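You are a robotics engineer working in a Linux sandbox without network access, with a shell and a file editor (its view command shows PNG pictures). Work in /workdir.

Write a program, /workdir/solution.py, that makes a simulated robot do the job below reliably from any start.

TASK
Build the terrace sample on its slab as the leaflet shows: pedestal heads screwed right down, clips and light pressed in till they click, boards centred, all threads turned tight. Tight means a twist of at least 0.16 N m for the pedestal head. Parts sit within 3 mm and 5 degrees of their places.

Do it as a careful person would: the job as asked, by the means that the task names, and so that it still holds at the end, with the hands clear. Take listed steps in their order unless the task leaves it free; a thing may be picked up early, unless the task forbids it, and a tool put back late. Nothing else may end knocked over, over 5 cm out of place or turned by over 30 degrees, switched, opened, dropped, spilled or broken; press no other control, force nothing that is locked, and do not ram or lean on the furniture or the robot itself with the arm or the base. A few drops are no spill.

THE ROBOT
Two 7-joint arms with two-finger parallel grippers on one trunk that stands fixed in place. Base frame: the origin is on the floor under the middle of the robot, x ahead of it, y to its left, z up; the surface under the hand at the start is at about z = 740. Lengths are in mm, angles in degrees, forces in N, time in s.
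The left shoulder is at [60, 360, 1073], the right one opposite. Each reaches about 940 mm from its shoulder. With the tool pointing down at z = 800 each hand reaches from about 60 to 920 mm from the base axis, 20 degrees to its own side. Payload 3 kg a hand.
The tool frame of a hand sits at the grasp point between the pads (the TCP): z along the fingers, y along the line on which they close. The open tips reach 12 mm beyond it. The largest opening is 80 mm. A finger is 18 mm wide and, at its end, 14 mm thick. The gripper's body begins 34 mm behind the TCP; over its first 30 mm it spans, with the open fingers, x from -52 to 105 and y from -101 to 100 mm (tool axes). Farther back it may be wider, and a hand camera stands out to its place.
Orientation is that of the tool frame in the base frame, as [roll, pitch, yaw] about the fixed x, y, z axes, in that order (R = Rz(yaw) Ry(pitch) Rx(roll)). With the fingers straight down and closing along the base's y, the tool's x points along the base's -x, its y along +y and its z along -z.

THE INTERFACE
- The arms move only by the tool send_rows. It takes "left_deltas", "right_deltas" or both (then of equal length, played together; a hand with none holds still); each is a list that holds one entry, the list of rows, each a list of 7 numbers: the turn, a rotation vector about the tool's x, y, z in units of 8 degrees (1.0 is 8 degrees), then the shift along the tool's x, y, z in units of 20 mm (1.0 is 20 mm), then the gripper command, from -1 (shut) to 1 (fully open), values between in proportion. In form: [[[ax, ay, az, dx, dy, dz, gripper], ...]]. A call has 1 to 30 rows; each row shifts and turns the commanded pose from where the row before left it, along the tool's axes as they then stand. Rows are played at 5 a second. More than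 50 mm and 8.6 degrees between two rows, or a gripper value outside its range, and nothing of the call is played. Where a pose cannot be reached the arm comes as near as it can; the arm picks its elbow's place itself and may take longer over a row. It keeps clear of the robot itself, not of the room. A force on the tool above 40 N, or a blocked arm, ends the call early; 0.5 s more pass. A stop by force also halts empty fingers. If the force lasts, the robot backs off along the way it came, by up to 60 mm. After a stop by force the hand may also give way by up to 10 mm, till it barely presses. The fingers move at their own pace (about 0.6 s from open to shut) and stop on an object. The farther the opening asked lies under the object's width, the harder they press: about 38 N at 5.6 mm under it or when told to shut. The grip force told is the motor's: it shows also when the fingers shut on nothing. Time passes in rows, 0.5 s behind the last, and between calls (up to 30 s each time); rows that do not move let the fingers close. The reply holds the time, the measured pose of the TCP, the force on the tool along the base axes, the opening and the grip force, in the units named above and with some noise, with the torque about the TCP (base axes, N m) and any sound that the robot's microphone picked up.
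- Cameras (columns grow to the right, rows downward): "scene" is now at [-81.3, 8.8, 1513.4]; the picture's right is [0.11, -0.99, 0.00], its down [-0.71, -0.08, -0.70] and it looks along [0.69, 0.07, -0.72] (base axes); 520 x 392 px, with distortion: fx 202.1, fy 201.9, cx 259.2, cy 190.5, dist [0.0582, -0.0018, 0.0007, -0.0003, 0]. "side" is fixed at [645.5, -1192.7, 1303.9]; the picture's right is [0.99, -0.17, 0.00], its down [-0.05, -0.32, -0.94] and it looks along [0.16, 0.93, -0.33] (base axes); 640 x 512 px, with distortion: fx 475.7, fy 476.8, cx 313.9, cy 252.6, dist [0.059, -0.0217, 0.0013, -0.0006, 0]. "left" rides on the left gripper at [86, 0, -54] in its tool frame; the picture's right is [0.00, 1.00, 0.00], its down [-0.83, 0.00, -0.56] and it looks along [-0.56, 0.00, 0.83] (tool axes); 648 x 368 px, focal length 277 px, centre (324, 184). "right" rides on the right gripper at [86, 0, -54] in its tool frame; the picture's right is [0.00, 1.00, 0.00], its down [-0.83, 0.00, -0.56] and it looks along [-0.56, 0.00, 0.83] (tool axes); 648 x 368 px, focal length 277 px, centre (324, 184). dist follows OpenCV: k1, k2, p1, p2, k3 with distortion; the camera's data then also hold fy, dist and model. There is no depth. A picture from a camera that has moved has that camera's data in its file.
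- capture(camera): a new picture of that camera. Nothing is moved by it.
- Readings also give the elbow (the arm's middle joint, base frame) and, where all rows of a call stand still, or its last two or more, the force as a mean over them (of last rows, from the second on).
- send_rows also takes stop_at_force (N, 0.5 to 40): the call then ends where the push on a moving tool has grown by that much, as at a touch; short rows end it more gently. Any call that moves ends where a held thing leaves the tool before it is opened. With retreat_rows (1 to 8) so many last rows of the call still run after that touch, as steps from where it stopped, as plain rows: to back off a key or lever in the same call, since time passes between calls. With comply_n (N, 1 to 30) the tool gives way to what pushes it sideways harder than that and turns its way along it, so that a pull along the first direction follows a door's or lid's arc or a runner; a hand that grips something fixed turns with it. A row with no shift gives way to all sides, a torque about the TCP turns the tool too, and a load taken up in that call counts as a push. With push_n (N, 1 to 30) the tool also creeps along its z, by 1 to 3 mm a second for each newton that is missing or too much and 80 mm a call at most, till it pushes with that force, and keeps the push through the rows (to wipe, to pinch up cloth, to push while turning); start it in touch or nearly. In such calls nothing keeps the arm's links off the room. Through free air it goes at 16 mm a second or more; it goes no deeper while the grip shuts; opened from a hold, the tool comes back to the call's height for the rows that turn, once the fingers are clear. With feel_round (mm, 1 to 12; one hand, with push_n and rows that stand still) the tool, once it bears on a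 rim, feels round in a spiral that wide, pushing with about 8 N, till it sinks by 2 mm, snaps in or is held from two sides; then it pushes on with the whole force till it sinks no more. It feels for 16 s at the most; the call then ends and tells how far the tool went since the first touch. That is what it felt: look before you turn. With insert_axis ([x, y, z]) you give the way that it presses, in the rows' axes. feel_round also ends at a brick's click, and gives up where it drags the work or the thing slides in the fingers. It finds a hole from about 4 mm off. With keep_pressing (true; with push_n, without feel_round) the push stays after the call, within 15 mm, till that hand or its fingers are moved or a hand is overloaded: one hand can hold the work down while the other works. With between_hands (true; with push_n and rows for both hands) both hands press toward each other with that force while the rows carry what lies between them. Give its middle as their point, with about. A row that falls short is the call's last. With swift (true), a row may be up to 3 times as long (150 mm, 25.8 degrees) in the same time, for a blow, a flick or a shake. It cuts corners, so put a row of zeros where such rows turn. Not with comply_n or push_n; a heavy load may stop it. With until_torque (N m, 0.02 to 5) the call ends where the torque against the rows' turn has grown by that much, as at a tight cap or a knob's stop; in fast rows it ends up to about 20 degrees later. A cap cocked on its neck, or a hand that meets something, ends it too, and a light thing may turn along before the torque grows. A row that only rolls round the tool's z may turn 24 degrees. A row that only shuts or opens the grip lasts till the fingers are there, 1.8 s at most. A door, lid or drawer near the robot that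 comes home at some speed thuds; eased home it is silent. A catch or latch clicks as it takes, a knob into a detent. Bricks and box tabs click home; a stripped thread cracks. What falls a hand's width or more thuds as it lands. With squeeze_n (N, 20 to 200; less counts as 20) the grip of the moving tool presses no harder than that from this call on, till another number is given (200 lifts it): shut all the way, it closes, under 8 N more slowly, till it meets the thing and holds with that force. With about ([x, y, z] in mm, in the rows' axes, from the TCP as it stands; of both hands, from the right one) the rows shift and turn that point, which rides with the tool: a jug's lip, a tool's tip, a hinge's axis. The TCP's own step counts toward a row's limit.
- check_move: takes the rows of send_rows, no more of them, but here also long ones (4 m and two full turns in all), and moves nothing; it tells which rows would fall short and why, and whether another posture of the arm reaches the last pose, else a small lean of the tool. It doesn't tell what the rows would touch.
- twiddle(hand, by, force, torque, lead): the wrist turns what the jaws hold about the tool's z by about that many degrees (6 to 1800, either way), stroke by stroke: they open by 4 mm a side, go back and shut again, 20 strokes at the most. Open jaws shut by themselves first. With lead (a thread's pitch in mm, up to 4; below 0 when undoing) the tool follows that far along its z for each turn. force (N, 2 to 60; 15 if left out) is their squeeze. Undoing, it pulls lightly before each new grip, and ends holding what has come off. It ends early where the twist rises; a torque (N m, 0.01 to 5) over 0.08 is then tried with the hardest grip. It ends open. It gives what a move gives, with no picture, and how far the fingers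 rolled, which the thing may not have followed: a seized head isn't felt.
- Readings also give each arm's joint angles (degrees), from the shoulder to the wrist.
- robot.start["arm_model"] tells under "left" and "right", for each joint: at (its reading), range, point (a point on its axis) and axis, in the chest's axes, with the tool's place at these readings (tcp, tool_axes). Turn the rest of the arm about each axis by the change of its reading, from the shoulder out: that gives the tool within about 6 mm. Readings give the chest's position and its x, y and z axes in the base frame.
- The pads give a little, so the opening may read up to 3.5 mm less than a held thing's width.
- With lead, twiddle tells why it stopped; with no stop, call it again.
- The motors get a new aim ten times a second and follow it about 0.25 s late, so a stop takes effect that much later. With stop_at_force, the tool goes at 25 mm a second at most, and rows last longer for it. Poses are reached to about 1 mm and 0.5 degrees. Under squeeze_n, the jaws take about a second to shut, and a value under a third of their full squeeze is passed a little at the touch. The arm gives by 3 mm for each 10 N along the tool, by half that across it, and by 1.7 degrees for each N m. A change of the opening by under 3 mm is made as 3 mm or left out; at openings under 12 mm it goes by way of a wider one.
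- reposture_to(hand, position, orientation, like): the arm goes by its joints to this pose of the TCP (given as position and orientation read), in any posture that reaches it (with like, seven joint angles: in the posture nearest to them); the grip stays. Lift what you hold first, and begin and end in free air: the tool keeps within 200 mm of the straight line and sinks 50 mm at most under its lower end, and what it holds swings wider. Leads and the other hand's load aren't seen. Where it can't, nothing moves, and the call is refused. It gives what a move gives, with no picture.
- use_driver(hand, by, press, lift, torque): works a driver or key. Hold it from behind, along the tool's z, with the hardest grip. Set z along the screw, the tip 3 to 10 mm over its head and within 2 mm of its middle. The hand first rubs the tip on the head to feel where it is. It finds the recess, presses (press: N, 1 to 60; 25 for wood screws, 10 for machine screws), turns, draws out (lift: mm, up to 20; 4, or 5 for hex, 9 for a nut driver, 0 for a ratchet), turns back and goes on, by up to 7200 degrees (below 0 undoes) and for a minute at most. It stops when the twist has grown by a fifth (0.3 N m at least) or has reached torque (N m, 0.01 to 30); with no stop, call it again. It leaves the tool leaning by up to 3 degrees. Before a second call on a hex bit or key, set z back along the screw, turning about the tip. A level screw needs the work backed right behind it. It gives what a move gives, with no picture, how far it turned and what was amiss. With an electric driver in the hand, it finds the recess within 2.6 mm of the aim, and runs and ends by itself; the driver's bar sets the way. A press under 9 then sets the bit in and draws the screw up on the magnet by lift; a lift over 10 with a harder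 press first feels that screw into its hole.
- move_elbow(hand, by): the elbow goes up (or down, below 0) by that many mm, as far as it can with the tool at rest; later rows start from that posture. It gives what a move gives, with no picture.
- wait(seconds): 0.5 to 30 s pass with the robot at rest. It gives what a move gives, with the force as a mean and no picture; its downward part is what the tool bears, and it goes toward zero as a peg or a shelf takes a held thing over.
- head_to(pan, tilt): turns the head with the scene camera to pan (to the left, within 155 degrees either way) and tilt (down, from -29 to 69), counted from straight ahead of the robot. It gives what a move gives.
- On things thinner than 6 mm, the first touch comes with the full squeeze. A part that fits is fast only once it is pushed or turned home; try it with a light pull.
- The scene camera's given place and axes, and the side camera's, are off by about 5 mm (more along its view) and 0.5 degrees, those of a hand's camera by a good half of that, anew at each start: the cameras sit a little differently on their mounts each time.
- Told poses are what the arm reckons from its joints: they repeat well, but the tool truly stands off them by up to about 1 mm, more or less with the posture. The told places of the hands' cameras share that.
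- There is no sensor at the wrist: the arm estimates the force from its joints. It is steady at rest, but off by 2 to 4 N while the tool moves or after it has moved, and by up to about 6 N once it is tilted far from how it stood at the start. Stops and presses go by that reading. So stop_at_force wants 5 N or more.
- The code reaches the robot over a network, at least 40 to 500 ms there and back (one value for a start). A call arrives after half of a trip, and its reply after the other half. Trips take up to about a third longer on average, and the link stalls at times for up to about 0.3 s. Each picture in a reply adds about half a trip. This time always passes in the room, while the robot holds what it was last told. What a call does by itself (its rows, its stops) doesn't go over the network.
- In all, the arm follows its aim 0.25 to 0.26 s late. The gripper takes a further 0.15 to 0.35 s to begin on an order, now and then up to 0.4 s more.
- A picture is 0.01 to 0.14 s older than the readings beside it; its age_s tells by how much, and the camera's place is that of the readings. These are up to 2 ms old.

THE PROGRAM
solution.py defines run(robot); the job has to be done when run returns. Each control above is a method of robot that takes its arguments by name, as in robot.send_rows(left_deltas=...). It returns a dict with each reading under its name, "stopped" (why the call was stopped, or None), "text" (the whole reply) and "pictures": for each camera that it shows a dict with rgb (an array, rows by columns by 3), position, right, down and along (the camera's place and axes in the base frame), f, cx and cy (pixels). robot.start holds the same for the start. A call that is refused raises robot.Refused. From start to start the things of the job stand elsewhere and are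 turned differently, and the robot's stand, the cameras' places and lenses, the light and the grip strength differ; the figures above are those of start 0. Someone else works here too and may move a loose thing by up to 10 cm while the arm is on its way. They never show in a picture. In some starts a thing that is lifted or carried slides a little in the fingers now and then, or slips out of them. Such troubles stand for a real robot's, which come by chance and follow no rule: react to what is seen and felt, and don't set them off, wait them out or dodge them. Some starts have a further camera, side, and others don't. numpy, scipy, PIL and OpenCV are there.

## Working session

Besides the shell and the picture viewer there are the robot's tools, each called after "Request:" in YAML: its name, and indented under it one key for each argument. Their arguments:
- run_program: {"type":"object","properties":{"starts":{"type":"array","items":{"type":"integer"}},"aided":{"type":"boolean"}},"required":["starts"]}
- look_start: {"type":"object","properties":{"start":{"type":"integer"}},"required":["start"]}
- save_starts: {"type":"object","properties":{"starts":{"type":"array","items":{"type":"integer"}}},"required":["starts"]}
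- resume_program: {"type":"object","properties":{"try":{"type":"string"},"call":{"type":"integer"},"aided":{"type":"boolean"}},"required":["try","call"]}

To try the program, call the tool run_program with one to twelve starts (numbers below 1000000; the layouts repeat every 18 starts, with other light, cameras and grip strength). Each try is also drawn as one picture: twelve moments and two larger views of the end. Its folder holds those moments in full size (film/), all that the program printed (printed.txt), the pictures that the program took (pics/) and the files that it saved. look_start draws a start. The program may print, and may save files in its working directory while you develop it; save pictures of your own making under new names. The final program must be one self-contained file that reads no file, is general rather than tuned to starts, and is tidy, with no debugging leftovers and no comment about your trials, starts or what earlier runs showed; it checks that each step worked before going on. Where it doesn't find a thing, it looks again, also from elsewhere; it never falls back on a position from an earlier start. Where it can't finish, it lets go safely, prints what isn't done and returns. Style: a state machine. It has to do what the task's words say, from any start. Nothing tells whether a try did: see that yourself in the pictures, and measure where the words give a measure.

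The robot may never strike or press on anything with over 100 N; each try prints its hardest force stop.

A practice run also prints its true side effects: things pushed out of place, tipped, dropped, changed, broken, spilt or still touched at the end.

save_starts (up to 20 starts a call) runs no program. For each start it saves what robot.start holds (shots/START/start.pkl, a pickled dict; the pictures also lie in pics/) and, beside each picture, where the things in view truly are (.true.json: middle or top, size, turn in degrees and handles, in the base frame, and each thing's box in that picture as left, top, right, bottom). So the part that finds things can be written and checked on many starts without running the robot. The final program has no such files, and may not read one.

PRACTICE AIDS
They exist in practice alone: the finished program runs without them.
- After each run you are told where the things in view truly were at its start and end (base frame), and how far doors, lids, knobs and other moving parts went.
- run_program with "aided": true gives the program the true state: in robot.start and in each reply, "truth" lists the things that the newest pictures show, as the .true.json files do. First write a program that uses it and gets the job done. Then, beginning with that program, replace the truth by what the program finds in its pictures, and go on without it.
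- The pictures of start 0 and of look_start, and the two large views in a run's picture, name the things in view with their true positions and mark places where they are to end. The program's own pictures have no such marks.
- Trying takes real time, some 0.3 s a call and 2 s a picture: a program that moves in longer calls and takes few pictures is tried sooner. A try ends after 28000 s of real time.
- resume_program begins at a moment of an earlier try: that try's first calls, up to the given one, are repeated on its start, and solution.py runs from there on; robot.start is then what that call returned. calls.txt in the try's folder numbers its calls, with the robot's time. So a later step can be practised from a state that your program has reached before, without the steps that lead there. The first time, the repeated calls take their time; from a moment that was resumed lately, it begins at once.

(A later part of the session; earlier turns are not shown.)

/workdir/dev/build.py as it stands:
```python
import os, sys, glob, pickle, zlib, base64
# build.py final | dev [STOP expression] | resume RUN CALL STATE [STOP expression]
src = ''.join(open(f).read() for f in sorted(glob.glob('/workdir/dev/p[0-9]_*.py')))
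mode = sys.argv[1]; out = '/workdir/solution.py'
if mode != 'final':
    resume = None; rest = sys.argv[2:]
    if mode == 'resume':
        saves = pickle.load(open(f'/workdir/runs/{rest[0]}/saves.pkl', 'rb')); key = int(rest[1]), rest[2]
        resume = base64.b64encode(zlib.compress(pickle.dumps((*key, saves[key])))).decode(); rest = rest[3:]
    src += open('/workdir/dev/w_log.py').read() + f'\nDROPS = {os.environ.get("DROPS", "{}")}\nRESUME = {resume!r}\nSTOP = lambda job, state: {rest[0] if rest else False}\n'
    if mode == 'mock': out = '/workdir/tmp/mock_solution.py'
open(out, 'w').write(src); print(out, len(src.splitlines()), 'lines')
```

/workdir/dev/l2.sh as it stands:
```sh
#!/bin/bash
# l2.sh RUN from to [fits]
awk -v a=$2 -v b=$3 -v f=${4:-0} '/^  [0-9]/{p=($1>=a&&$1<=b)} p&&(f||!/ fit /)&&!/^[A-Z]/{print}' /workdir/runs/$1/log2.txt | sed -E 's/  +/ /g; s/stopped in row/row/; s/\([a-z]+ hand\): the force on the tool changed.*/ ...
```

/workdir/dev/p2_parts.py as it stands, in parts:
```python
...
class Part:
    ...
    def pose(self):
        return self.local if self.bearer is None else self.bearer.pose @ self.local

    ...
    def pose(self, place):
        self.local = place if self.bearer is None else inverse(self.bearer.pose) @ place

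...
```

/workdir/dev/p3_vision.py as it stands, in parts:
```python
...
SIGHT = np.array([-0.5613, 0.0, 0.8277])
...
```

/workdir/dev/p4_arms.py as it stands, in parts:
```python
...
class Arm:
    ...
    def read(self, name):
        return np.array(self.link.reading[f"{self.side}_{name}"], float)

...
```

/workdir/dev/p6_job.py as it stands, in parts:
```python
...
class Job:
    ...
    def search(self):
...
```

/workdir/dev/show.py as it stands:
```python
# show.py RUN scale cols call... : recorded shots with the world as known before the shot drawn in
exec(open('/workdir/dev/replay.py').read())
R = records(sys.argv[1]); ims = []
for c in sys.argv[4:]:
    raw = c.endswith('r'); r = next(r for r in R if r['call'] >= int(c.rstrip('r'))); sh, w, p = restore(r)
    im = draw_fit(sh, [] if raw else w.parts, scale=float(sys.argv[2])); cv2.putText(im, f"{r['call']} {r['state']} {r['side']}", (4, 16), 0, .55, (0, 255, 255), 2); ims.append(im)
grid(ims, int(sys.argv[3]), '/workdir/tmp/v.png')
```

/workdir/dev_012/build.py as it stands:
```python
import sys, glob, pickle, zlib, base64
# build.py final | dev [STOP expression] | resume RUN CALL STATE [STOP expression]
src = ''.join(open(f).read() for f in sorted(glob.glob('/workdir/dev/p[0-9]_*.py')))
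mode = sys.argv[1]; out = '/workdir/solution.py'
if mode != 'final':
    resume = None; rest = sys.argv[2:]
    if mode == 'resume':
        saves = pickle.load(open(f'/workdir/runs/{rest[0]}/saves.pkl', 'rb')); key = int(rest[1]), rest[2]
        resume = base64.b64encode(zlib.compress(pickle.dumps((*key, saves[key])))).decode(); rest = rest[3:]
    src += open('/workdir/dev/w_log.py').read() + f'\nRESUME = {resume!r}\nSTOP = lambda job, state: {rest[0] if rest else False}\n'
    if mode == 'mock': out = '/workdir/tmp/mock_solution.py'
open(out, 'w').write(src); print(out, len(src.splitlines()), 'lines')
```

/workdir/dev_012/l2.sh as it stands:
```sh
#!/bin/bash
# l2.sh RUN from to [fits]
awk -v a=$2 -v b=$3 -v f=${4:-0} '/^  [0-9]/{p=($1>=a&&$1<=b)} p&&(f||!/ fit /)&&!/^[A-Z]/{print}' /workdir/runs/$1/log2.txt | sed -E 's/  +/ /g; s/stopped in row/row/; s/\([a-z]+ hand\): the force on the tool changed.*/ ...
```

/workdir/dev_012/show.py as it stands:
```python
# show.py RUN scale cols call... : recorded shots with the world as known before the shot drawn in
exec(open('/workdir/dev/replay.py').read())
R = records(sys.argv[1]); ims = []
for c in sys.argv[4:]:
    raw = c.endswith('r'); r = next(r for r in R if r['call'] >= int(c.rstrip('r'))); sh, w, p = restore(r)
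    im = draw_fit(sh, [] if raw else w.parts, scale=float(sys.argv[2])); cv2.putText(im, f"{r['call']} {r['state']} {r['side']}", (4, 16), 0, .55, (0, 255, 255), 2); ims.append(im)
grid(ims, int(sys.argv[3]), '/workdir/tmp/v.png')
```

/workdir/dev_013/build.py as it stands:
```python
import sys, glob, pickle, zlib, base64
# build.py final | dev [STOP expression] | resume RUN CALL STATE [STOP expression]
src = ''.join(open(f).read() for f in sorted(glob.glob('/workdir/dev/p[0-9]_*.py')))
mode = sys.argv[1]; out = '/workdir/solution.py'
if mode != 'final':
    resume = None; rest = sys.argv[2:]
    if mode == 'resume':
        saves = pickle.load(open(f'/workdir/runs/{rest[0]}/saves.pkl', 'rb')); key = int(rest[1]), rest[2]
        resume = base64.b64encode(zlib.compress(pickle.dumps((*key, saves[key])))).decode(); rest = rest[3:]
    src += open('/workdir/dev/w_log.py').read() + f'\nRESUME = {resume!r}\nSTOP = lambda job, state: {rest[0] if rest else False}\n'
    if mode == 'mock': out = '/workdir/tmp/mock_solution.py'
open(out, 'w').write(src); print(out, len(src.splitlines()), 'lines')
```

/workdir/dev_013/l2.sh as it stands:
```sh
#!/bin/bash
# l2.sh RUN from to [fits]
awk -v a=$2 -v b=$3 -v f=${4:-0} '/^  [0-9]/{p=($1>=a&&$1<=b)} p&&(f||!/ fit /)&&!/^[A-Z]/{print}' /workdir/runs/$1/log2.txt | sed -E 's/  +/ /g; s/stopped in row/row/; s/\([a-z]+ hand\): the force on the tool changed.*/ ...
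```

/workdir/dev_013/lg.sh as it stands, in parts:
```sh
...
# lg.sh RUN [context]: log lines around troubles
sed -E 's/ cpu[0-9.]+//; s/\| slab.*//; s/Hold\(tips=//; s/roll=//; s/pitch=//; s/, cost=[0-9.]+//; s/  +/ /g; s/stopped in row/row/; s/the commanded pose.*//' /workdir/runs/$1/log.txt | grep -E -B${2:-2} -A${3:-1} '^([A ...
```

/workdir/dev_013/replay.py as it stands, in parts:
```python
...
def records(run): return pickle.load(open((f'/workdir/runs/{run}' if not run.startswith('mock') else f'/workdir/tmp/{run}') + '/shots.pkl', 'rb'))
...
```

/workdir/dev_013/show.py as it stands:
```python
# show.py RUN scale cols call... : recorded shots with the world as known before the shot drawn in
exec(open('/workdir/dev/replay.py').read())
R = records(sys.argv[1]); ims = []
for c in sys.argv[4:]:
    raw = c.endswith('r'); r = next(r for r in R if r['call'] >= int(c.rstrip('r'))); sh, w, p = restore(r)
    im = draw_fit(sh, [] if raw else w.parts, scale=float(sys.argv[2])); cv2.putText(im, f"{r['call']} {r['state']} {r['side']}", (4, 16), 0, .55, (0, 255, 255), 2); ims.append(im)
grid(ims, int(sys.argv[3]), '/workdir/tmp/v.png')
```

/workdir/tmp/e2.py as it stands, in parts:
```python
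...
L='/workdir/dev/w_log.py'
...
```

View /workdir/runs/014_start9/film.png

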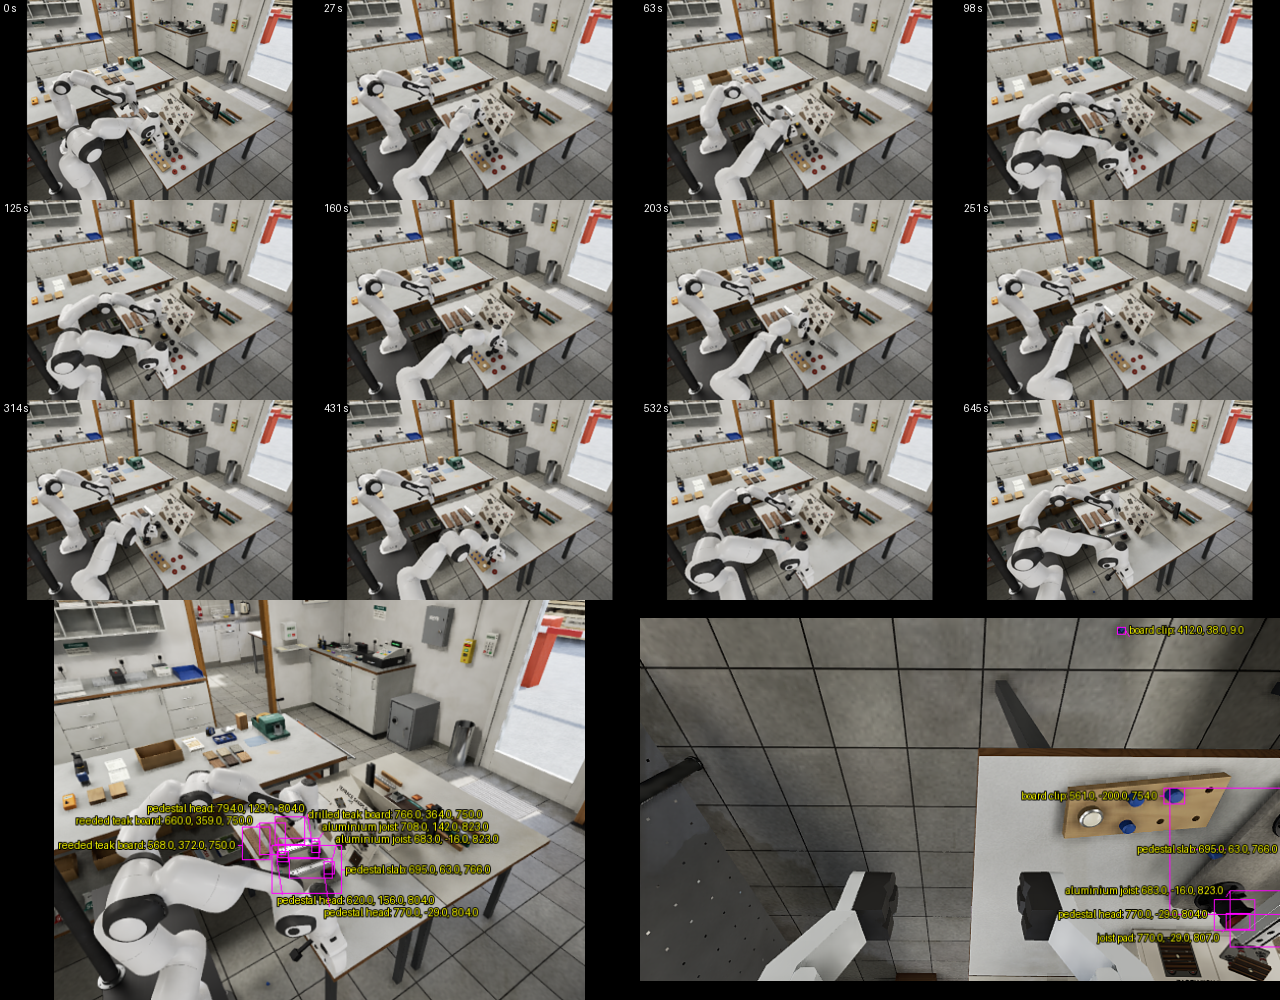

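```bash
cd /workdir; python3 dev/show.py 014_start9 1 2 303r 314r 316r 320 327r 331r
```

```text
(no output)
```

View /workdir/tmp/v.png

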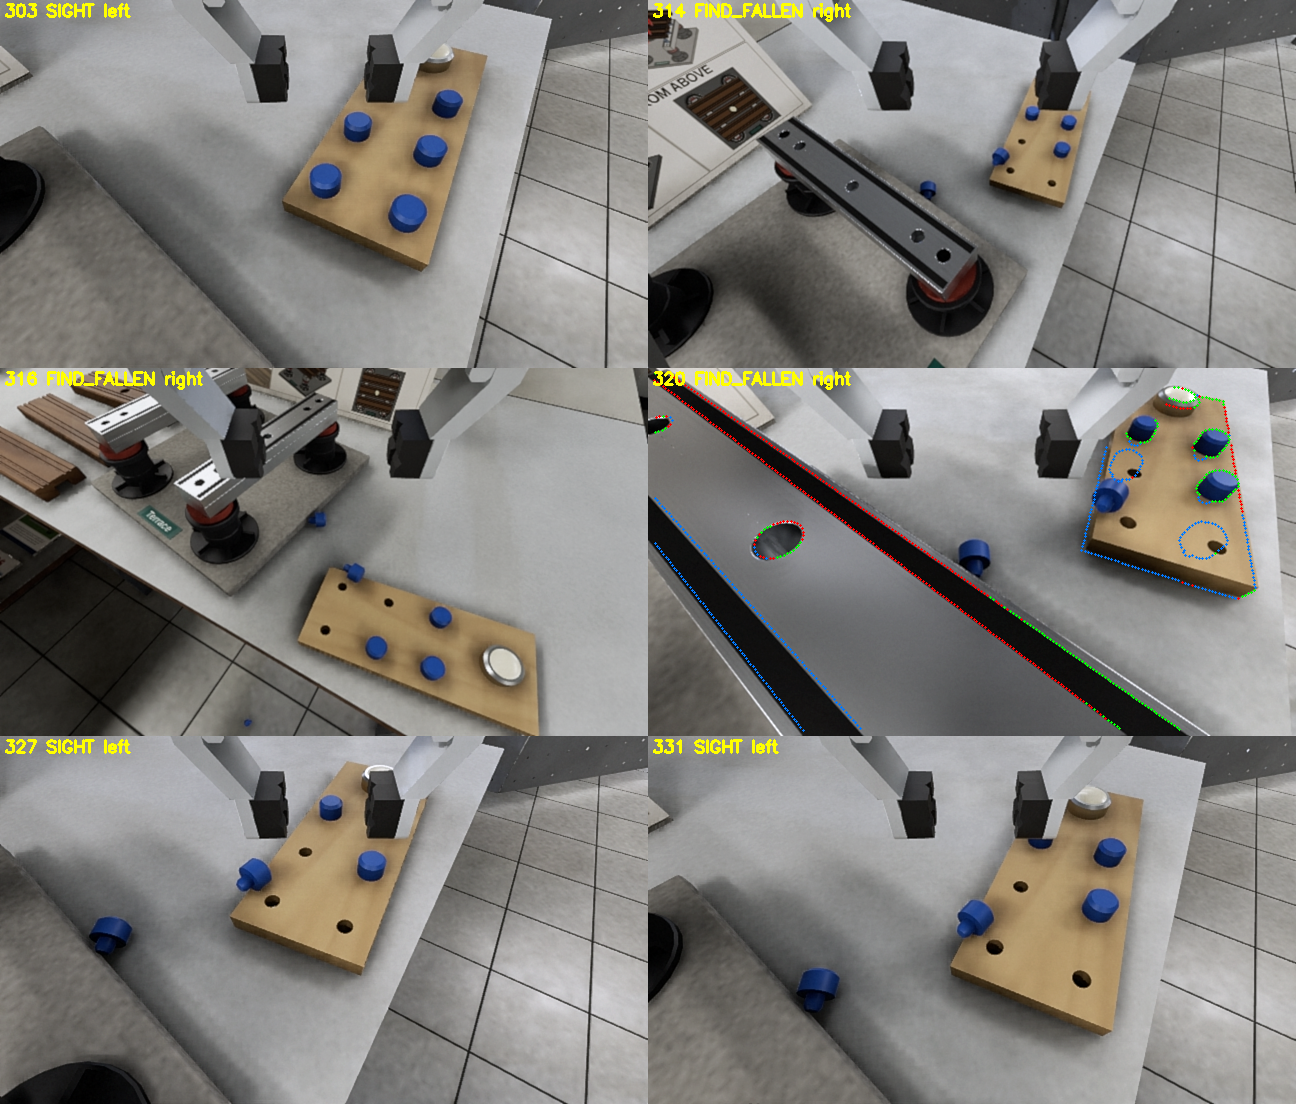

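```bash
cd /workdir; for f in runs/*/log.txt; do n=$(grep -c "GRASP>CARRY" $f); s=$(grep -n "left the fingers" $f | cut -c1-60 | tr '\n' ';'); echo "$(basename $(dirname $f)) grasps $n $s"; done | tail -45
```

```text
008_start0 grasps 0 
008_start4 grasps 0 
008_start6 grasps 0 
009_start0 grasps 0 
009_start4 grasps 0 
009_start6 grasps 0 
010_start1 grasps 4 17:CARRY: the head left the fingers;
010_start13 grasps 1 
010_start4 grasps 4 17:CARRY: the head left the fingers;
011_start1 grasps 10 
011_start13 grasps 13 89:CARRY: the joist left the fingers;
011_start2 grasps 12 71:CARRY: the pad left the fingers;
011_start3 grasps 24 97:LOWER: the joist left the fingers;181:RECOVER: the board left the fingers;
012_start14 grasps 18 
012_start16 grasps 1 
012_start4 grasps 21 
012_start5 grasps 23 145:RECOVER: the board left the fingers;
012_start7 grasps 23 
012_start8 grasps 21 
013_start10 grasps 21 
013_start11 grasps 22 37:CARRY: the pad left the fingers;
013_start12 grasps 21 
013_start14 grasps 21 
013_start15 grasps 20 
013_start16 grasps 21 
013_start17 grasps 21 
013_start9 grasps 21 
014_start9 grasps 2 5:CARRY: the clip left the fingers;
```

```bash
cd /workdir; for r in 010_start1 010_start4 011_start13 011_start2 011_start3 012_start5 013_start11; do echo == $r; grep -B3 "left the fingers" runs/$r/log.txt | sed -E 's/ cpu[0-9.]+//' | cut -c1-200 | head -9; done
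```

```text
== 010_start1
[97] t205 SIGHT>GRASP head [775.2 140.3 778. ] err [-0.8  0.3  0.5] tilt 0.0/0
[99] t213 GRASP>CARRY w50.8
    ! 106 ['heard: thud', 'stopped in row 4 (left hand): the held thing left the tool; the commanded pose is now the measured one']
CARRY: the head left the fingers
== 010_start4
[92] t214 SIGHT>GRASP head [754.6 166.8 778.9] err [-1.4  0.8  1.4] tilt 0.0/0
[94] t223 GRASP>CARRY w49.8
    ! 101 ['stopped in row 3 (left hand): the held thing left the tool; the commanded pose is now the measured one']
CARRY: the head left the fingers
== 011_start13
[328] t684 LOWER>RECOVER off [ 0.3 -2.8 32.2] F[ -1.9  -2.9 -16.7]
[344] t686 RECOVER>CARRY
    ! 346 ['stopped in row 4 (right hand): the held thing left the tool; the commanded pose is now the measured one']
CARRY: the joist left the fingers
== 011_start2
[283] t532 SIGHT>GRASP pad [ 777.5 -295.   739.6] err [ 0.5 -1.  -0.4] tilt 0.0/0
[286] t538 GRASP>CARRY w38.2
    ! 291 ['heard: thud', 'stopped in row 8 (right hand): the held thing left the tool; the commanded pose is now the measured one']
CARRY: the pad left the fingers
== 011_start3
[389] t703 RECOVER>CARRY
[390] t705 CARRY>LOWER joist [ 814.6 -251.6  810.7] err [0.6 0.4 2.7] dyaw -0.2 tilt 0.1/12 inhand [-0.5  3.2 27.4] [-18.8  -0.2  -0.1] | slab [682.3  61.8 739.8] err [0.3 0.8 0.3] dyaw 0.5 tilt 0.0/0
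    ! 408 ['stopped in row 8 (right hand): the held thing left the tool; the commanded pose is now the measured one']
LOWER: the joist left the fingers
--
    ! 686 ['stopped in row 2 (left hand): the held thing left the tool; the commanded pose is now the measured one']
LOWER: the left arm was stopped: stopped in row 2 (left hand): the held thing left the tool; the commanded pose is now the measured one
[675] t1123 LOWER>RECOVER off [ 2.3 -0.4 19.2] F[-1.4 -0.4  0.2]
RECOVER: the board left the fingers
== 012_start5
    ! 489 ['stopped in row 4 (left hand): the held thing left the tool; the commanded pose is now the measured one']
CARRY: the left arm was stopped: stopped in row 4 (left hand): the held thing left the tool; the commanded pose is now the measured one
[488] t961 CARRY>RECOVER
RECOVER: the board left the fingers
== 013_start11
[194] t390 SIGHT>GRASP pad [ 782.2 -392.   739.9] err [ 0.2 -0.  -0.1] tilt 0.0/0
[196] t396 GRASP>CARRY w38.9
    ! 201 ['heard: thud', 'stopped in row 12 (right hand): the held thing left the tool; the commanded pose is now the measured one']
CARRY: the pad left the fingers
```

```bash
cd /workdir; python3 dev/show.py 014_start9 1 2 337r 345r 360r 322r; dev/l2.sh 014_start9 345 362
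```

```text
 346 PUSH t631.2 l n4 [772.2, 131.2, 896.0] [-180.0, 0.1, 134.9] F[-0.1, -0.3, -0.2] Tz0.13 w0.0 
 347 PUSH t632.2 l n2 [772.7, 130.8, 876.3] [-180.0, 0.1, 135.0] F[-0.1, -0.9, -0.1] Tz0.01 w0.0 
 348 PUSH t634.0 l n8 [772.4, 131.5, 865.8] [-180.0, 0.1, 135.0] F[-0.3, -0.2, 0.8] Tz0.02 w0.0 ['row 6 TOUCH
 349 PUSH t635.0 l n1 [772.2, 131.6, 865.6] [179.9, 0.3, 135.0] F[-0.4, -0.6, 4.1] Tz-0.01 w0.0 
 350 PUSH t635.8 l n1 [772.3, 131.6, 865.5] [179.8, 0.3, 135.0] F[-0.9, -0.4, 7.4] Tz0.01 w0.0 
 351 PUSH t636.5 l n1 [772.6, 131.8, 865.4] [179.8, 0.4, 135.0] F[-2.2, 0.4, 10.8] Tz0.0 w0.0 
 352 PUSH t637.3 l n1 [772.3, 131.5, 865.3] [179.6, 0.5, 135.0] F[-0.6, 0.6, 15.1] Tz0.04 w0.0 
 353 PUSH t638.3 l n1 [772.0, 131.5, 865.1] [179.6, 0.6, 135.0] F[-0.4, -0.4, 18.3] Tz0.03 w0.0 
 354 PUSH t639.0 l n1 [772.2, 131.6, 865.0] [179.6, 0.7, 134.9] F[-0.5, -1.3, 21.1] Tz0.0 w0.0 
 355 PUSH t639.8 l n1 [772.3, 131.5, 865.0] [179.5, 0.8, 135.0] F[-1.6, 0.4, 25.5] Tz0.01 w0.0 
 356 PUSH t640.6 l n1 [772.3, 131.5, 864.9] [179.4, 0.9, 135.0] F[-0.7, -0.3, 28.5] Tz0.02 w0.0 
 357 PUSH t641.3 l n1 [772.3, 131.5, 864.9] [179.3, 0.9, 135.0] F[-2.8, 0.6, 33.5] Tz0.02 w0.0 
 358 PUSH t642.5 l n3 [772.1, 131.4, 865.6] [179.1, 0.7, 135.0] F[0.1, 0.2, 2.8] Tz-0.02 w0.0 
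 359 PUSH t643.5 l n2 [772.1, 131.2, 899.3] [179.2, 0.7, 135.0] F[-1.1, 0.2, 0.0] Tz-0.06 w0.0 
 360 CHECK t645.2 l n6 [771.6, 131.6, 915.2] [-180.0, 0.1, 162.2] F[0.9, -0.3, -0.4] Tz-0.07 w30.1 
```

View /workdir/tmp/v.png

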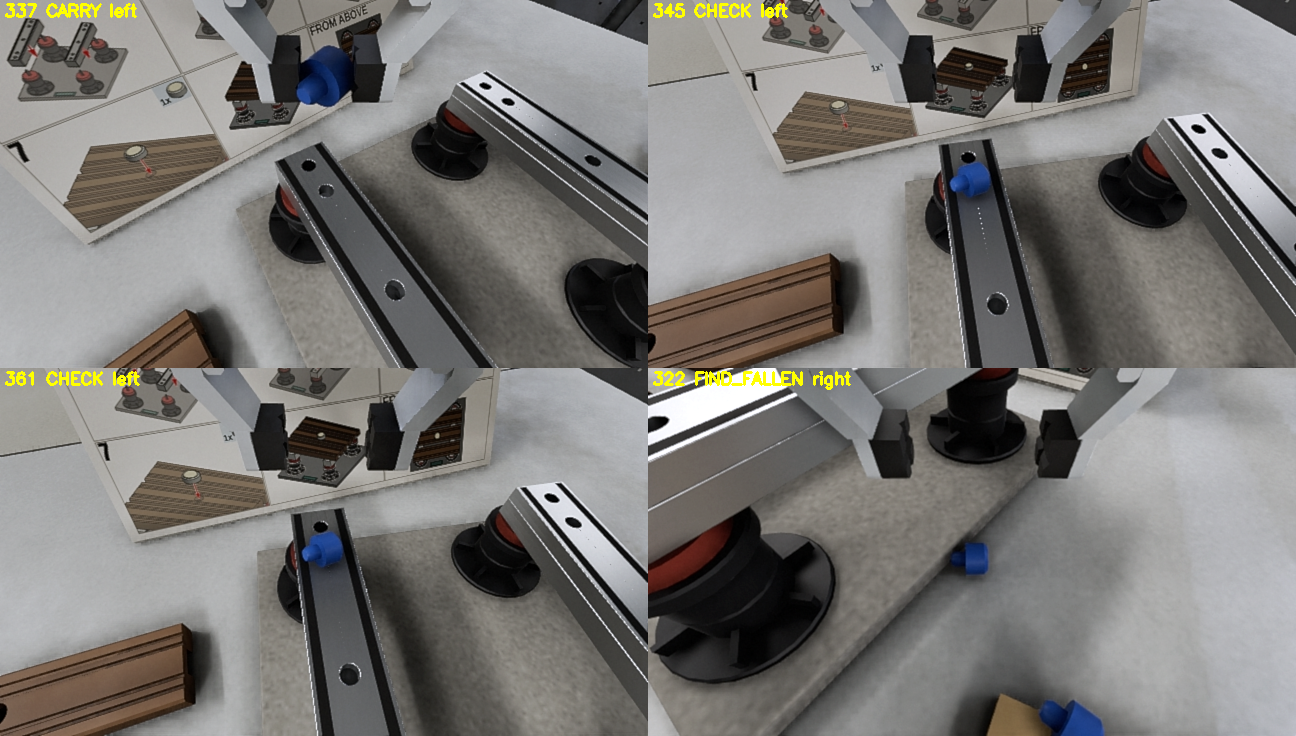

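```bash
cd /workdir; cat > tmp/inh.py <<'E'
import re,glob,collections
import numpy as np
rows=collections.defaultdict(list)
for f in sorted(glob.glob('runs/01[123]_*/log.txt')):
    run=f.split('/')[1]; hold=None
    for l in open(f):
        m=re.search(r'CHOOSE>SIGHT.*Hold\(tips=([\d.]+), roll=([-\d.]+), pitch=([-\d.]+)',l)
        if m: hold=tuple(map(float,m.groups()))
        m=re.search(r'\[(\d+)\].*CARRY>LOWER (?:cpu\S+ )?([a-z ]+) \[.*inhand \[([^\]]*)\] \[([^\]]*)\]',l)
        if m: rows[m.group(2)].append((run,m.group(1),hold,np.array(m.group(3).split(),float),np.array(m.group(4).split(),float)))
for k,v in rows.items():
    print(k,len(v))
    groups=collections.defaultdict(list)
    for r in v: groups[tuple(np.round(r[4][:2]/4))].append(r)
    for g,rs in groups.items():
        z=np.array([r[3][2] for r in rs]); med=np.median(z)
        print('   ',g,len(rs),'z med %.1f'%med,[ (r[0],r[1],r[2][0],float(r[3][2])) for r in rs if abs(r[3][2]-med)>1.6][:8])
E
python3 tmp/inh.py | sed 's/np.float64//g' | cut -c1-330
```

```text
head 71
    ((0.0), (3.0)) 15 z med 26.3 [('012_start8', '38', 12.0, 24.7), ('013_start15', '38', 12.0, 24.1), ('013_start16', '38', 12.0, 24.6)]
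    ((-0.0), (-0.0)) 55 z med 24.8 [('012_start4', '169', 12.0, 22.7), ('012_start8', '160', 12.0, 21.8), ('013_start17', '159', 12.0, 22.4)]
    ((0.0), (6.0)) 1 z med 26.7 []
pad 93
    ((-0.0), (-0.0)) 87 z med 14.7 [('011_start13', '214', 1.5, 16.8), ('012_start7', '274', 1.5, 17.0), ('012_start7', '281', 1.5, 17.5), ('012_start8', '207', 1.5, 16.5), ('012_start8', '252', 1.5, 16.4), ('013_start14', '214', 1.5, 13.0), ('013_start14', '231', 1.5, 17.0)]
    ((-0.0), (5.0)) 3 z med 16.5 []
    ((-0.0), (-1.0)) 1 z med 15.8 []
    ((0.0), (-3.0)) 1 z med 15.7 []
    ((-0.0), (2.0)) 1 z med 14.5 []
joist 53
    ((-5.0), (0.0)) 14 z med 27.6 []
    ((4.0), (0.0)) 6 z med 24.7 []
    ((-3.0), (-0.0)) 11 z med 25.2 [('012_start4', '313', 3.0, 29.5), ('012_start8', '300', 3.0, 28.6), ('013_start10', '294', 3.0, 30.2)]
    ((3.0), (-0.0)) 3 z med 24.7 []
    ((2.0), (-0.0)) 9 z med 26.8 []
    ((-1.0), (0.0)) 3 z med 25.3 [('013_start10', '277', 3.0, 27.3)]
    ((-2.0), (3.0)) 1 z med 27.1 []
    ((-2.0), (-0.0)) 4 z med 27.6 []
    ((1.0), (0.0)) 1 z med 27.8 []
    ((-4.0), (0.0)) 1 z med 28.0 []
clip 89
    ((-0.0), (0.0)) 89 z med 14.0 [('011_start3', '529', 2.0, 12.2), ('012_start14', '412', 2.0, 12.3), ('012_start4', '357', 2.0, 12.2), ('012_start4', '407', 2.0, 11.8), ('013_start14', '412', 2.0, 15.9)]
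board 41
    ((-0.0), (-0.0)) 39 z med 20.3 [('011_start3', '700', 8.0, 22.9), ('012_start5', '516', 13.0, 27.8), ('012_start7', '529', 13.0, 26.6), ('012_start7', '536', 13.0, 27.1), ('012_start7', '555', 13.0, 26.2)]
    ((0.0), (-1.0)) 1 z med 21.0 []
    ((0.0), (1.0)) 1 z med 19.3 []
drilled board 13
    ((-0.0), (0.0)) 13 z med 25.2 [('011_start3', '725', 13.0, 27.0)]
light 13
    ((0.0), (0.0)) 13 z med 14.1 [('013_start11', '506', 1.5, 15.8)]
```

```bash
cd /workdir; grep -E "fit clip|^[A-Z]" runs/014_start9/log2.txt | sed -E 's/  +/ /g' | cut -c1-120 | sed -n 1,70p | awk '{printf "%s\n",$0}' | tail -48
cat > tmp/sh.py <<'E'
import re,glob,collections
import numpy as np
rows=collections.defaultdict(list)
for f in sorted(glob.glob('runs/013_*/log2.txt')):
    st=None; cur=collections.defaultdict(list)
    def flush():
        for k,v in cur.items(): rows[st,k].append(v)
    lines=open(f).read().split('\n')
    for l in lines:
        if re.match('[A-Z]',l):
            flush(); st=l; cur=collections.defaultdict(list)
        m=re.search(r'fit ([a-z ]+) at .* (\d+)/(\d+)=([\d.]+) L([\d.]+)',l)
        if m: cur[m.group(1)].append((float(m.group(4)),int(m.group(3))))
for (st,k),v in sorted(rows.items()):
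    if st in('CHECK','CARRY') and k!='slab':
        b=np.array([max(x)[0] for x in v]); print(st,k,len(b),np.round(np.percentile(b,[0,5,25,50]),2))
    if st=='SIGHT' and k in ('clip','light','pad','head'):
        b=np.array([x[0] for y in v for x in y if x[1]>30]); print(st,k,len(b),np.round(np.percentile(b,[0,2,5,25,50]),2))
E
python3 tmp/sh.py
```

```text
 fit clip at [ 571.6 -244.7 751.7] moved [-4.1 -3.8 -0. ] [0. 0. 0.] 22/22=1.00 L1.00
 fit clip at [ 619.2 -241.2 751.6] moved [-4.5 -1.3 -0. ] [0. 0. 0.] 20/20=1.00 L1.00
 fit clip at [ 616.3 -193.6 751.6] moved [0. 0. 0.] [0. 0. 0.] 0/18=0.00 L0.00
 fit clip at [ 568.4 -196.8 751.7] moved [-7.5 -3.7 -0. ] [0. 0. 0.] 20/20=1.00 L1.00
 fit clip at [ 565.2 -148.9 751.7] moved [0. 0. 0.] [0. 0. 0.] 0/19=0.00 L0.00
 fit clip at [670.5 -82.1 753.4] moved [-0.1 -0.5 -0.8] [2.7 0.3 0. ] 35/41=0.85 L0.80
 fit clip at [671.6 -81.6 752.6] moved [-0.4 -0.8 -0.4] [ 1.6 1.2 -0. ] 45/64=0.70 L0.68
CHOOSE
SIGHT
 fit clip at [ 567.5 -248.5 751.7] moved [0. 0. 0.] [0. 0. 0.] 0/0=0.00 L0.00
 fit clip at [ 614.7 -242.5 751.5] moved [-0.4 0.8 -0. ] [0. 0. 0.] 21/24=0.88 L0.94
 fit clip at [ 616.3 -193.6 751.6] moved [0. 0. 0.] [0. 0. 0.] 0/21=0.00 L0.00
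 fit clip at [ 560.9 -200.6 751.7] moved [-0.3 0.6 -0. ] [0. 0. 0.] 27/27=1.00 L1.00
 fit clip at [ 565.2 -148.9 751.7] moved [0. 0. 0.] [0. 0. 0.] 0/31=0.00 L0.00
 fit clip at [670. -82. 739.7] moved [0. 0. 0.] [0. 0. 0.] 0/20=0.00 L0.00
 fit clip at [ 614.8 -150.3 751.7] moved [ 6.1 -5.5 0. ] [0. 0. 0.] 19/28=0.68 L0.68
 fit clip at [ 558.4 -194. 751.7] moved [ 2.1 -5.9 -0. ] [0. 0. 0.] 27/27=1.00 L1.00
 fit clip at [ 611.2 -235.9 751.7] moved [ 2.9 -5.4 -0. ] [0. 0. 0.] 21/24=0.88 L0.94
 fit clip at [ 605.7 -225. 751.7] moved [0. 0. 0.] [0. 0. 0.] 0/21=0.00 L0.00
 fit clip at [ 634. -166. 739.7] moved [-3.2 2.1 0. ] [0. 0. 0.] 14/26=0.54 L0.47
RECOVER
CHOOSE
SIGHT
 fit clip at [ 567.5 -248.5 751.7] moved [-0. 0.1 -0. ] [0. 0. 0.] 27/29=0.93 L1.00
 fit clip at [ 614.3 -241.7 751.5] moved [ 0.5 -1. 0. ] [0. 0. 0.] 6/9=0.67 L0.50
 fit clip at [ 560.5 -200. 751.6] moved [ 0.2 -0.6 -0. ] [0. 0. 0.] 31/31=1.00 L1.00
 fit clip at [ 620.9 -155.8 751.7] moved [-0.6 0. -0. ] [0. 0. 0.] 18/31=0.58 L0.57
 fit clip at [ 561.5 -194.7 751.7] moved [-0.7 -5.7 -0. ] [0. 0. 0.] 31/31=1.00 L1.00
 fit clip at [ 618. -152.7 751.7] moved [0. 0. 0.] [0. 0. 0.] 0/3=0.00 L0.00
 fit clip at [670. -82. 739.7] moved [0. 0. 0.] [0. 0. 0.] 0/21=0.00 L0.00
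 fit clip at [ 567. -242.1 751.7] moved [ 0.5 -6.2 -0. ] [0. 0. 0.] 27/29=0.93 L1.00
 fit clip at [ 567. -229.3 751.7] moved [0. 0. 0.] [0. 0. 0.] 0/18=0.00 L0.00
 fit clip at [ 608.9 -227.5 751.7] moved [0. 0. 0.] [0. 0. 0.] 0/16=0.00 L0.00
GRASP
CARRY
 fit clip at [772.3 131. 905.1] moved [0.4 0. 2.3] [-0. -0. 0.] 16/31=0.52 L0.52
 fit clip at [772.3 131. 902.1] moved [ 1.2 -0.3 4.5] [ 0. -0.1 -0. ] 11/29=0.38 L0.39
 fit clip at [772.3 131. 899.1] moved [ 1.7 -0.4 7. ] [ 0. -0.1 -0. ] 14/30=0.47 L0.46
 fit clip at [772.3 131. 896.1] moved [0. 0. 0.] [0. 0. 0.] 0/37=0.00 L0.00
 fit clip at [772.3 131. 893.1] moved [0. 0. 0.] [0. 0. 0.] 0/36=0.00 L0.00
LOWER
RELEASE
RECOVER
CHECK
 fit clip at [772.3 131.3 835. ] moved [0.7 0.7 0. ] [0. 0. 0.] 17/30=0.57 L0.53
PUSH
CHECK
 fit clip at [772.3 131.2 834.9] moved [0.7 0.6 0. ] [0. 0. 0.] 17/31=0.55 L0.56
CARRY board 16 [0.82 0.84 0.88 0.91]
CARRY clip 48 [0.48 0.52 0.72 0.89]
CARRY drilled board 16 [0.77 0.78 0.85 0.9 ]
CARRY head 32 [0.72 0.73 0.77 0.81]
CARRY joist 64 [0.84 0.91 0.95 0.97]
CARRY light 8 [0.37 0.37 0.51 0.62]
CARRY pad 39 [0.82 0.84 0.89 0.92]
CHECK board 16 [0.84 0.84 0.87 0.9 ]
CHECK clip 48 [0.9  0.9  0.97 1.  ]
CHECK drilled board 8 [0.8  0.8  0.84 0.89]
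CHECK head 32 [0.86 0.92 0.94 0.95]
CHECK joist 16 [0.9  0.9  0.93 0.94]
CHECK light 9 [0.61 0.63 0.71 0.86]
CHECK pad 32 [0.89 0.91 0.92 0.94]
SIGHT clip 168 [0. 0. 0. 1. 1.]
SIGHT head 90 [0.   0.   0.09 0.88 0.96]
SIGHT light 107 [0.   0.   0.   0.07 0.26]
SIGHT pad 107 [0.84 0.94 0.97 1.   1.  ]
```

```bash
cd /workdir; DROPS="{0:[0.5],1:[0.8],2:[0.6],3:[0.95]}" python3 dev/build.py resume 013_start9 31 CHOOSE "job.seats[3].part is not None or DEV['calls']>400"
```

```text
/workdir/solution.py 1800 lines
```

Request:
resume_program:
  try: "013_start9"
  call: 31
  aided: true

```text
start 9: the program ran to its end; ended at 851 s after 376 calls; force stops 0; side effects: none; picture: runs/015_start9/film.png
truly, at the start (base frame, mm): pedestal slab middle [716.0, 63.0, 766.0], turned -98.0 degrees; joist pad middle [698.0, -282.0, 744.0], turned -91.0 degrees; joist pad middle [642.0, -376.0, 744.0], turned -79.0 degrees; joist pad middle [768.0, -291.0, 744.0], turned -100.0 degrees; joist pad middle [725.0, -383.0, 744.0], turned -104.0 degrees; aluminium joist middle [842.0, 392.0, 752.0], turned 2.0 degrees; aluminium joist middle [876.0, -261.0, 752.0], turned 10.0 degrees; reeded teak board middle [568.0, 372.0, 750.0], turned -92.0 degrees; drilled teak board middle [766.0, 364.0, 750.0], turned -90.0 degrees; reeded teak board middle [660.0, 359.0, 750.0], turned -95.0 degrees; pedestal head middle [715.0, -144.0, 766.0], turned -90.0 degrees; pedestal head middle [693.0, -217.0, 766.0], turned -95.0 degrees; pedestal head middle [794.0, -133.0, 766.0], turned -87.0 degrees; pedestal head middle [769.0, -219.0, 766.0], turned -85.0 degrees; board clip middle [566.0, -148.0, 754.0], turned -86.0 degrees; board clip middle [569.0, -196.0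, 754.0], turned -86.0 degrees
truly, at the end (base frame, mm): pedestal slab middle [698.0, 65.0, 766.0], turned -98.0 degrees; joist pad middle [698.0, -282.0, 744.0], turned -91.0 degrees; joist pad middle [642.0, -376.0, 744.0], turned -79.0 degrees; joist pad middle [768.0, -291.0, 744.0], turned -100.0 degrees; joist pad middle [725.0, -383.0, 744.0], turned -104.0 degrees; aluminium joist middle [842.0, 392.0, 752.0], turned 2.0 degrees; aluminium joist middle [876.0, -261.0, 752.0], turned 10.0 degrees; reeded teak board middle [568.0, 372.0, 750.0], turned -92.0 degrees; drilled teak board middle [766.0, 364.0, 750.0], turned -90.0 degrees; reeded teak board middle [660.0, 359.0, 750.0], turned -95.0 degrees; pedestal head middle [774.0, -26.0, 804.0], turned -120.0 degrees; pedestal head middle [796.0, 132.0, 804.0], turned -62.0 degrees; pedestal head middle [622.0, 156.0, 804.0], turned -45.0 degrees; pedestal head middle [839.0, -81.0, 759.0], turned 29.0 degrees; board clip middle [566.0, -148.0, 754.0], turned -86.0 degrees; board clip middle [569.0, -196.0, 754.0], turned -86.0 degrees
97 log lines; last: [376] t851 FIND_FALLEN>CHOOSE cpu5.9 head [ 836.2 -101.1  776.4] err [-0.4 -6.5  7.1] tilt 130.8/132 | slab [697.8  65.8 740.1] err [-0.2  0.8  0.6] d
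CARRY: the head left the fingers
FIND_FALLEN: no head is to be seen
CARRY: the head left the fingers
FIND_FALLEN: no head is to be seen
GRASP: a finger met something beside the head
CARRY: the head left the fingers
SIGHT: the head isn't where it was
SIGHT: the head isn't where it was
GRASP: the jaws didn't close on the head
SIGHT: the head isn't where it was
SIGHT: the head isn't where it was
GRASP: the jaws didn't close on the head
SIGHT: the head isn't where it was
```

```bash
cd /workdir; cat > dev/ls.sh <<'E'
#!/bin/bash
# ls.sh RUN: the whole log, short
sed -E 's/ cpu[0-9.]+//; s/\| slab.*//; s/Hold\(tips=([0-9.-]{1,4})[0-9]*, roll=([0-9.-]+), pitch=([0-9.-]+)[^)]*\)/H\1,\2,\3/; s/  +/ /g; s/stopped in row/row/; s/the commanded pose.*//; s/ t[0-9]+ / /; s/\[ /[/g' /workdir/runs/$1/log.txt | grep -vE ">RECOVER *$|^\[[0-9]+\] (RECOVER>|GRASP>CARRY|SCREW>CHECK|LOWER>RELEASE|CARRY>LOWER|PRESS>REL)" | cut -c1-150
E
chmod +x dev/ls.sh; dev/ls.sh 015_start9
```

```text
[31] CHOOSE>SIGHT seat0 left head [714.3 -144. 739.7] H12,0,-12 turn 315 cost 17 
[31] SIGHT>GRASP head [714.3 -144.1 739.7] err [-0.7 -0.1 0.2] tilt 0.0/0
 ! practice drop at [747.3, -25.6, 853.9]
CARRY: the head left the fingers
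FIND_FALLEN: no head is to be seen
[42] FIND_FALLEN>RECOVER head [700. -450. 739.7] err [7. -233. 0.2] tilt 0.0/0 
[102] CHOOSE>SIGHT seat0 left head [692.6 -216.8 739.5] H12,0,-24 turn 300 cost 29 
[102] SIGHT>GRASP head [693.7 -218.1 739.6] err [0.7 -1.1 0.1] tilt 0.0/0
[141] CHECK>CHOOSE head [795. 130.5 777.8] err [0. -0.5 0.3] tilt 0.0/0 
[143] CHOOSE>SIGHT seat1 right head [770.3 -220.2 739.5] H12,0,0 turn 30 cost 2 
[143] SIGHT>GRASP head [768.9 -219.5 739.4] err [-0.1 -0.5 -0.1] tilt 0.0/0
 ! practice drop at [769.9, -28.3, 874.0]
CARRY: the head left the fingers
FIND_FALLEN: no head is to be seen
[154] FIND_FALLEN>RECOVER head [700. -450. 739.7] err [-93. -317. 0.2] tilt 0.0/0 
[199] CHOOSE>SIGHT seat1 right head [794. -131.7 739.5] H12,0,0 turn 45 cost 3 
[199] SIGHT>GRASP head [793.3 -133.1 739.6] err [0.3 -0.1 0.1] tilt 0.0/0
GRASP: a finger met something beside the head
[201] GRASP>RECOVER w62.4
[205] CHOOSE>SIGHT seat1 right head [726.7 -98.7 739.8] H12,0,0 turn 90 cost 11 
[205] SIGHT>GRASP head [727.2 -98.9 739.8] err [0.2 -0.9 0.3] tilt 0.0/0
[243] CHECK>CHOOSE head [771.9 -28.5 776.8] err [-0.1 -0.5 -0.7] tilt 0.0/0 
[245] CHOOSE>SIGHT seat2 right head [793. -133.5 739.7] H12,0,-12 turn 45 cost 27 
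[245] SIGHT>GRASP head [792.6 -133.4 739.7] err [-0.4 -0.4 0.2] tilt 0.0/0
 ! practice drop at [663.5, 82.0, 875.0]
CARRY: the head left the fingers
[255] FIND_FALLEN>CHOOSE head [696.6 29. 753.3] err [-0.4 -0. -1.2] tilt 0.0/0 
[268] CHOOSE>SIGHT seat2 left head [696.6 29. 753.3] H12,0,12 turn 270 cost 27 
[268] SIGHT>GRASP head [696.1 29.3 753.4] err [-0.9 0.3 -1.1] tilt 0.0/0
[306] CHECK>CHOOSE head [619.9 156.1 776.6] err [-1.1 -0.9 -0.9] tilt 0.0/0 
[308] CHOOSE>SEARCH
[308] SEARCH>CHOOSE 
[311] CHOOSE>SIGHT seat3 right head [852.3 -90.3 739.7] H12,0,-24 turn 0 cost 30 
SIGHT: the head isn't where it was
[311] SIGHT>RECOVER head [856.1 -95.7 739.8] err [9.1 0.3 7.3] tilt 0.0/132
[315] CHOOSE>SEARCH
[315] SEARCH>CHOOSE 
[317] CHOOSE>SIGHT seat3 right head [851.5 -90.6 739.7] H12,0,24 turn 180 cost 30 
SIGHT: the head isn't where it was
[317] SIGHT>RECOVER head [848.2 -99.3 739.8] err [1.2 -3.3 7.3] tilt 0.0/132
[321] CHOOSE>SEARCH
[321] SEARCH>CHOOSE 
[323] CHOOSE>SIGHT seat3 right head [851.6 -90.4 739.7] H12,0,24 turn 180 cost 30 
[323] SIGHT>GRASP head [848.1 -99.5 739.8] err [1.1 -3.5 7.3] tilt 0.0/132
GRASP: the jaws didn't close on the head
[325] GRASP>RECOVER w44.8
[331] CHOOSE>SIGHT seat3 right head [848.1 -99.5 739.8] H12,0,12 turn 180 cost 40 
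SIGHT: the head isn't where it was
[331] SIGHT>RECOVER head [848.6 -94. 739.8] err [1.6 -7. 7.3] tilt 0.0/132
[335] CHOOSE>SEARCH
[335] SEARCH>CHOOSE 
[337] CHOOSE>SIGHT seat3 right head [851.5 -81.7 739.7] H12,0,24 turn 180 cost 30 
SIGHT: the head isn't where it was
[337] SIGHT>RECOVER head [848.1 -90.3 739.8] err [1.1 -3.3 7.3] tilt 0.0/132
[341] CHOOSE>SEARCH
[341] SEARCH>CHOOSE 
[343] CHOOSE>SIGHT seat3 right head [851. -81.5 739.7] H12,0,24 turn 180 cost 30 
[343] SIGHT>GRASP head [848.2 -90.5 739.8] err [1.2 -3.5 7.3] tilt 0.0/132
GRASP: the jaws didn't close on the head
[345] GRASP>RECOVER w45.8
[351] CHOOSE>SIGHT seat3 right head [848.2 -90.5 739.8] H12,0,24 turn 180 cost 49 
SIGHT: the head isn't where it was
[351] SIGHT>RECOVER head [838.5 -88.6 739.7] err [-0.5 -7.6 7.2] tilt 0.0/132
[355] CHOOSE>SEARCH
[355] SEARCH>FIND_FALLEN 
[376] FIND_FALLEN>CHOOSE head [836.2 -101.1 776.4] err [-0.4 -6.5 7.1] tilt 130.8/132 
```

```bash
cd /workdir; python3 dev/show.py 015_start9 0.66 3 44r 46r 48r 156r 158r 160r 378r 380r 382r 390r 392r 394r 2>&1 | tail -1; python3 - <<'E'
exec(open('/workdir/dev/replay.py').read())
print([(r['call'],r['state'][:6]) for r in records('015_start9') if r['state']=='FIND_FALLEN'])
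E
```

```text
[(45, 'FIND_F'), (47, 'FIND_F'), (49, 'FIND_F'), (51, 'FIND_F'), (53, 'FIND_F'), (55, 'FIND_F'), (57, 'FIND_F'), (59, 'FIND_F'), (61, 'FIND_F'), (63, 'FIND_F'), (65, 'FIND_F'), (67, 'FIND_F'), (70, 'FIND_F'), (72, 'FIND_F'), (74, 'FIND_F'), (77, 'FIND_F'), (79, 'FIND_F'), (81, 'FIND_F'), (84, 'FIND_F'), (86, 'FIND_F'), (88, 'FIND_F'), (90, 'FIND_F'), (92, 'FIND_F'), (94, 'FIND_F'), (97, 'FIND_F'), (99, 'FIND_F'), (101, 'FIND_F'), (156, 'FIND_F'), (158, 'FIND_F'), (160, 'FIND_F'), (162, 'FIND_F'), (164, 'FIND_F'), (166, 'FIND_F'), (168, 'FIND_F'), (170, 'FIND_F'), (172, 'FIND_F'), (175, 'FIND_F'), (177, 'FIND_F'), (179, 'FIND_F'), (181, 'FIND_F'), (183, 'FIND_F'), (185, 'FIND_F'), (187, 'FIND_F'), (189, 'FIND_F'), (191, 'FIND_F'), (194, 'FIND_F'), (196, 'FIND_F'), (198, 'FIND_F'), (258, 'FIND_F'), (260, 'FIND_F'), (262, 'FIND_F'), (264, 'FIND_F'), (266, 'FIND_F'), (268, 'FIND_F'), (378, 'FIND_F'), (380, 'FIND_F'), (382, 'FIND_F'), (385, 'FIND_F'), (387, 'FIND_F'), (389, 'FIND_F'), (391, 'FIND_F'), (393, 'FIND_F'), (395, 'FIND_F'), (397, 'FIND_F'), (399, 'FIND_F'), (401, 'FIND_F'), (403, 'FIND_F'), (405, 'FIND_F'), (407, 'FIND_F')]
```

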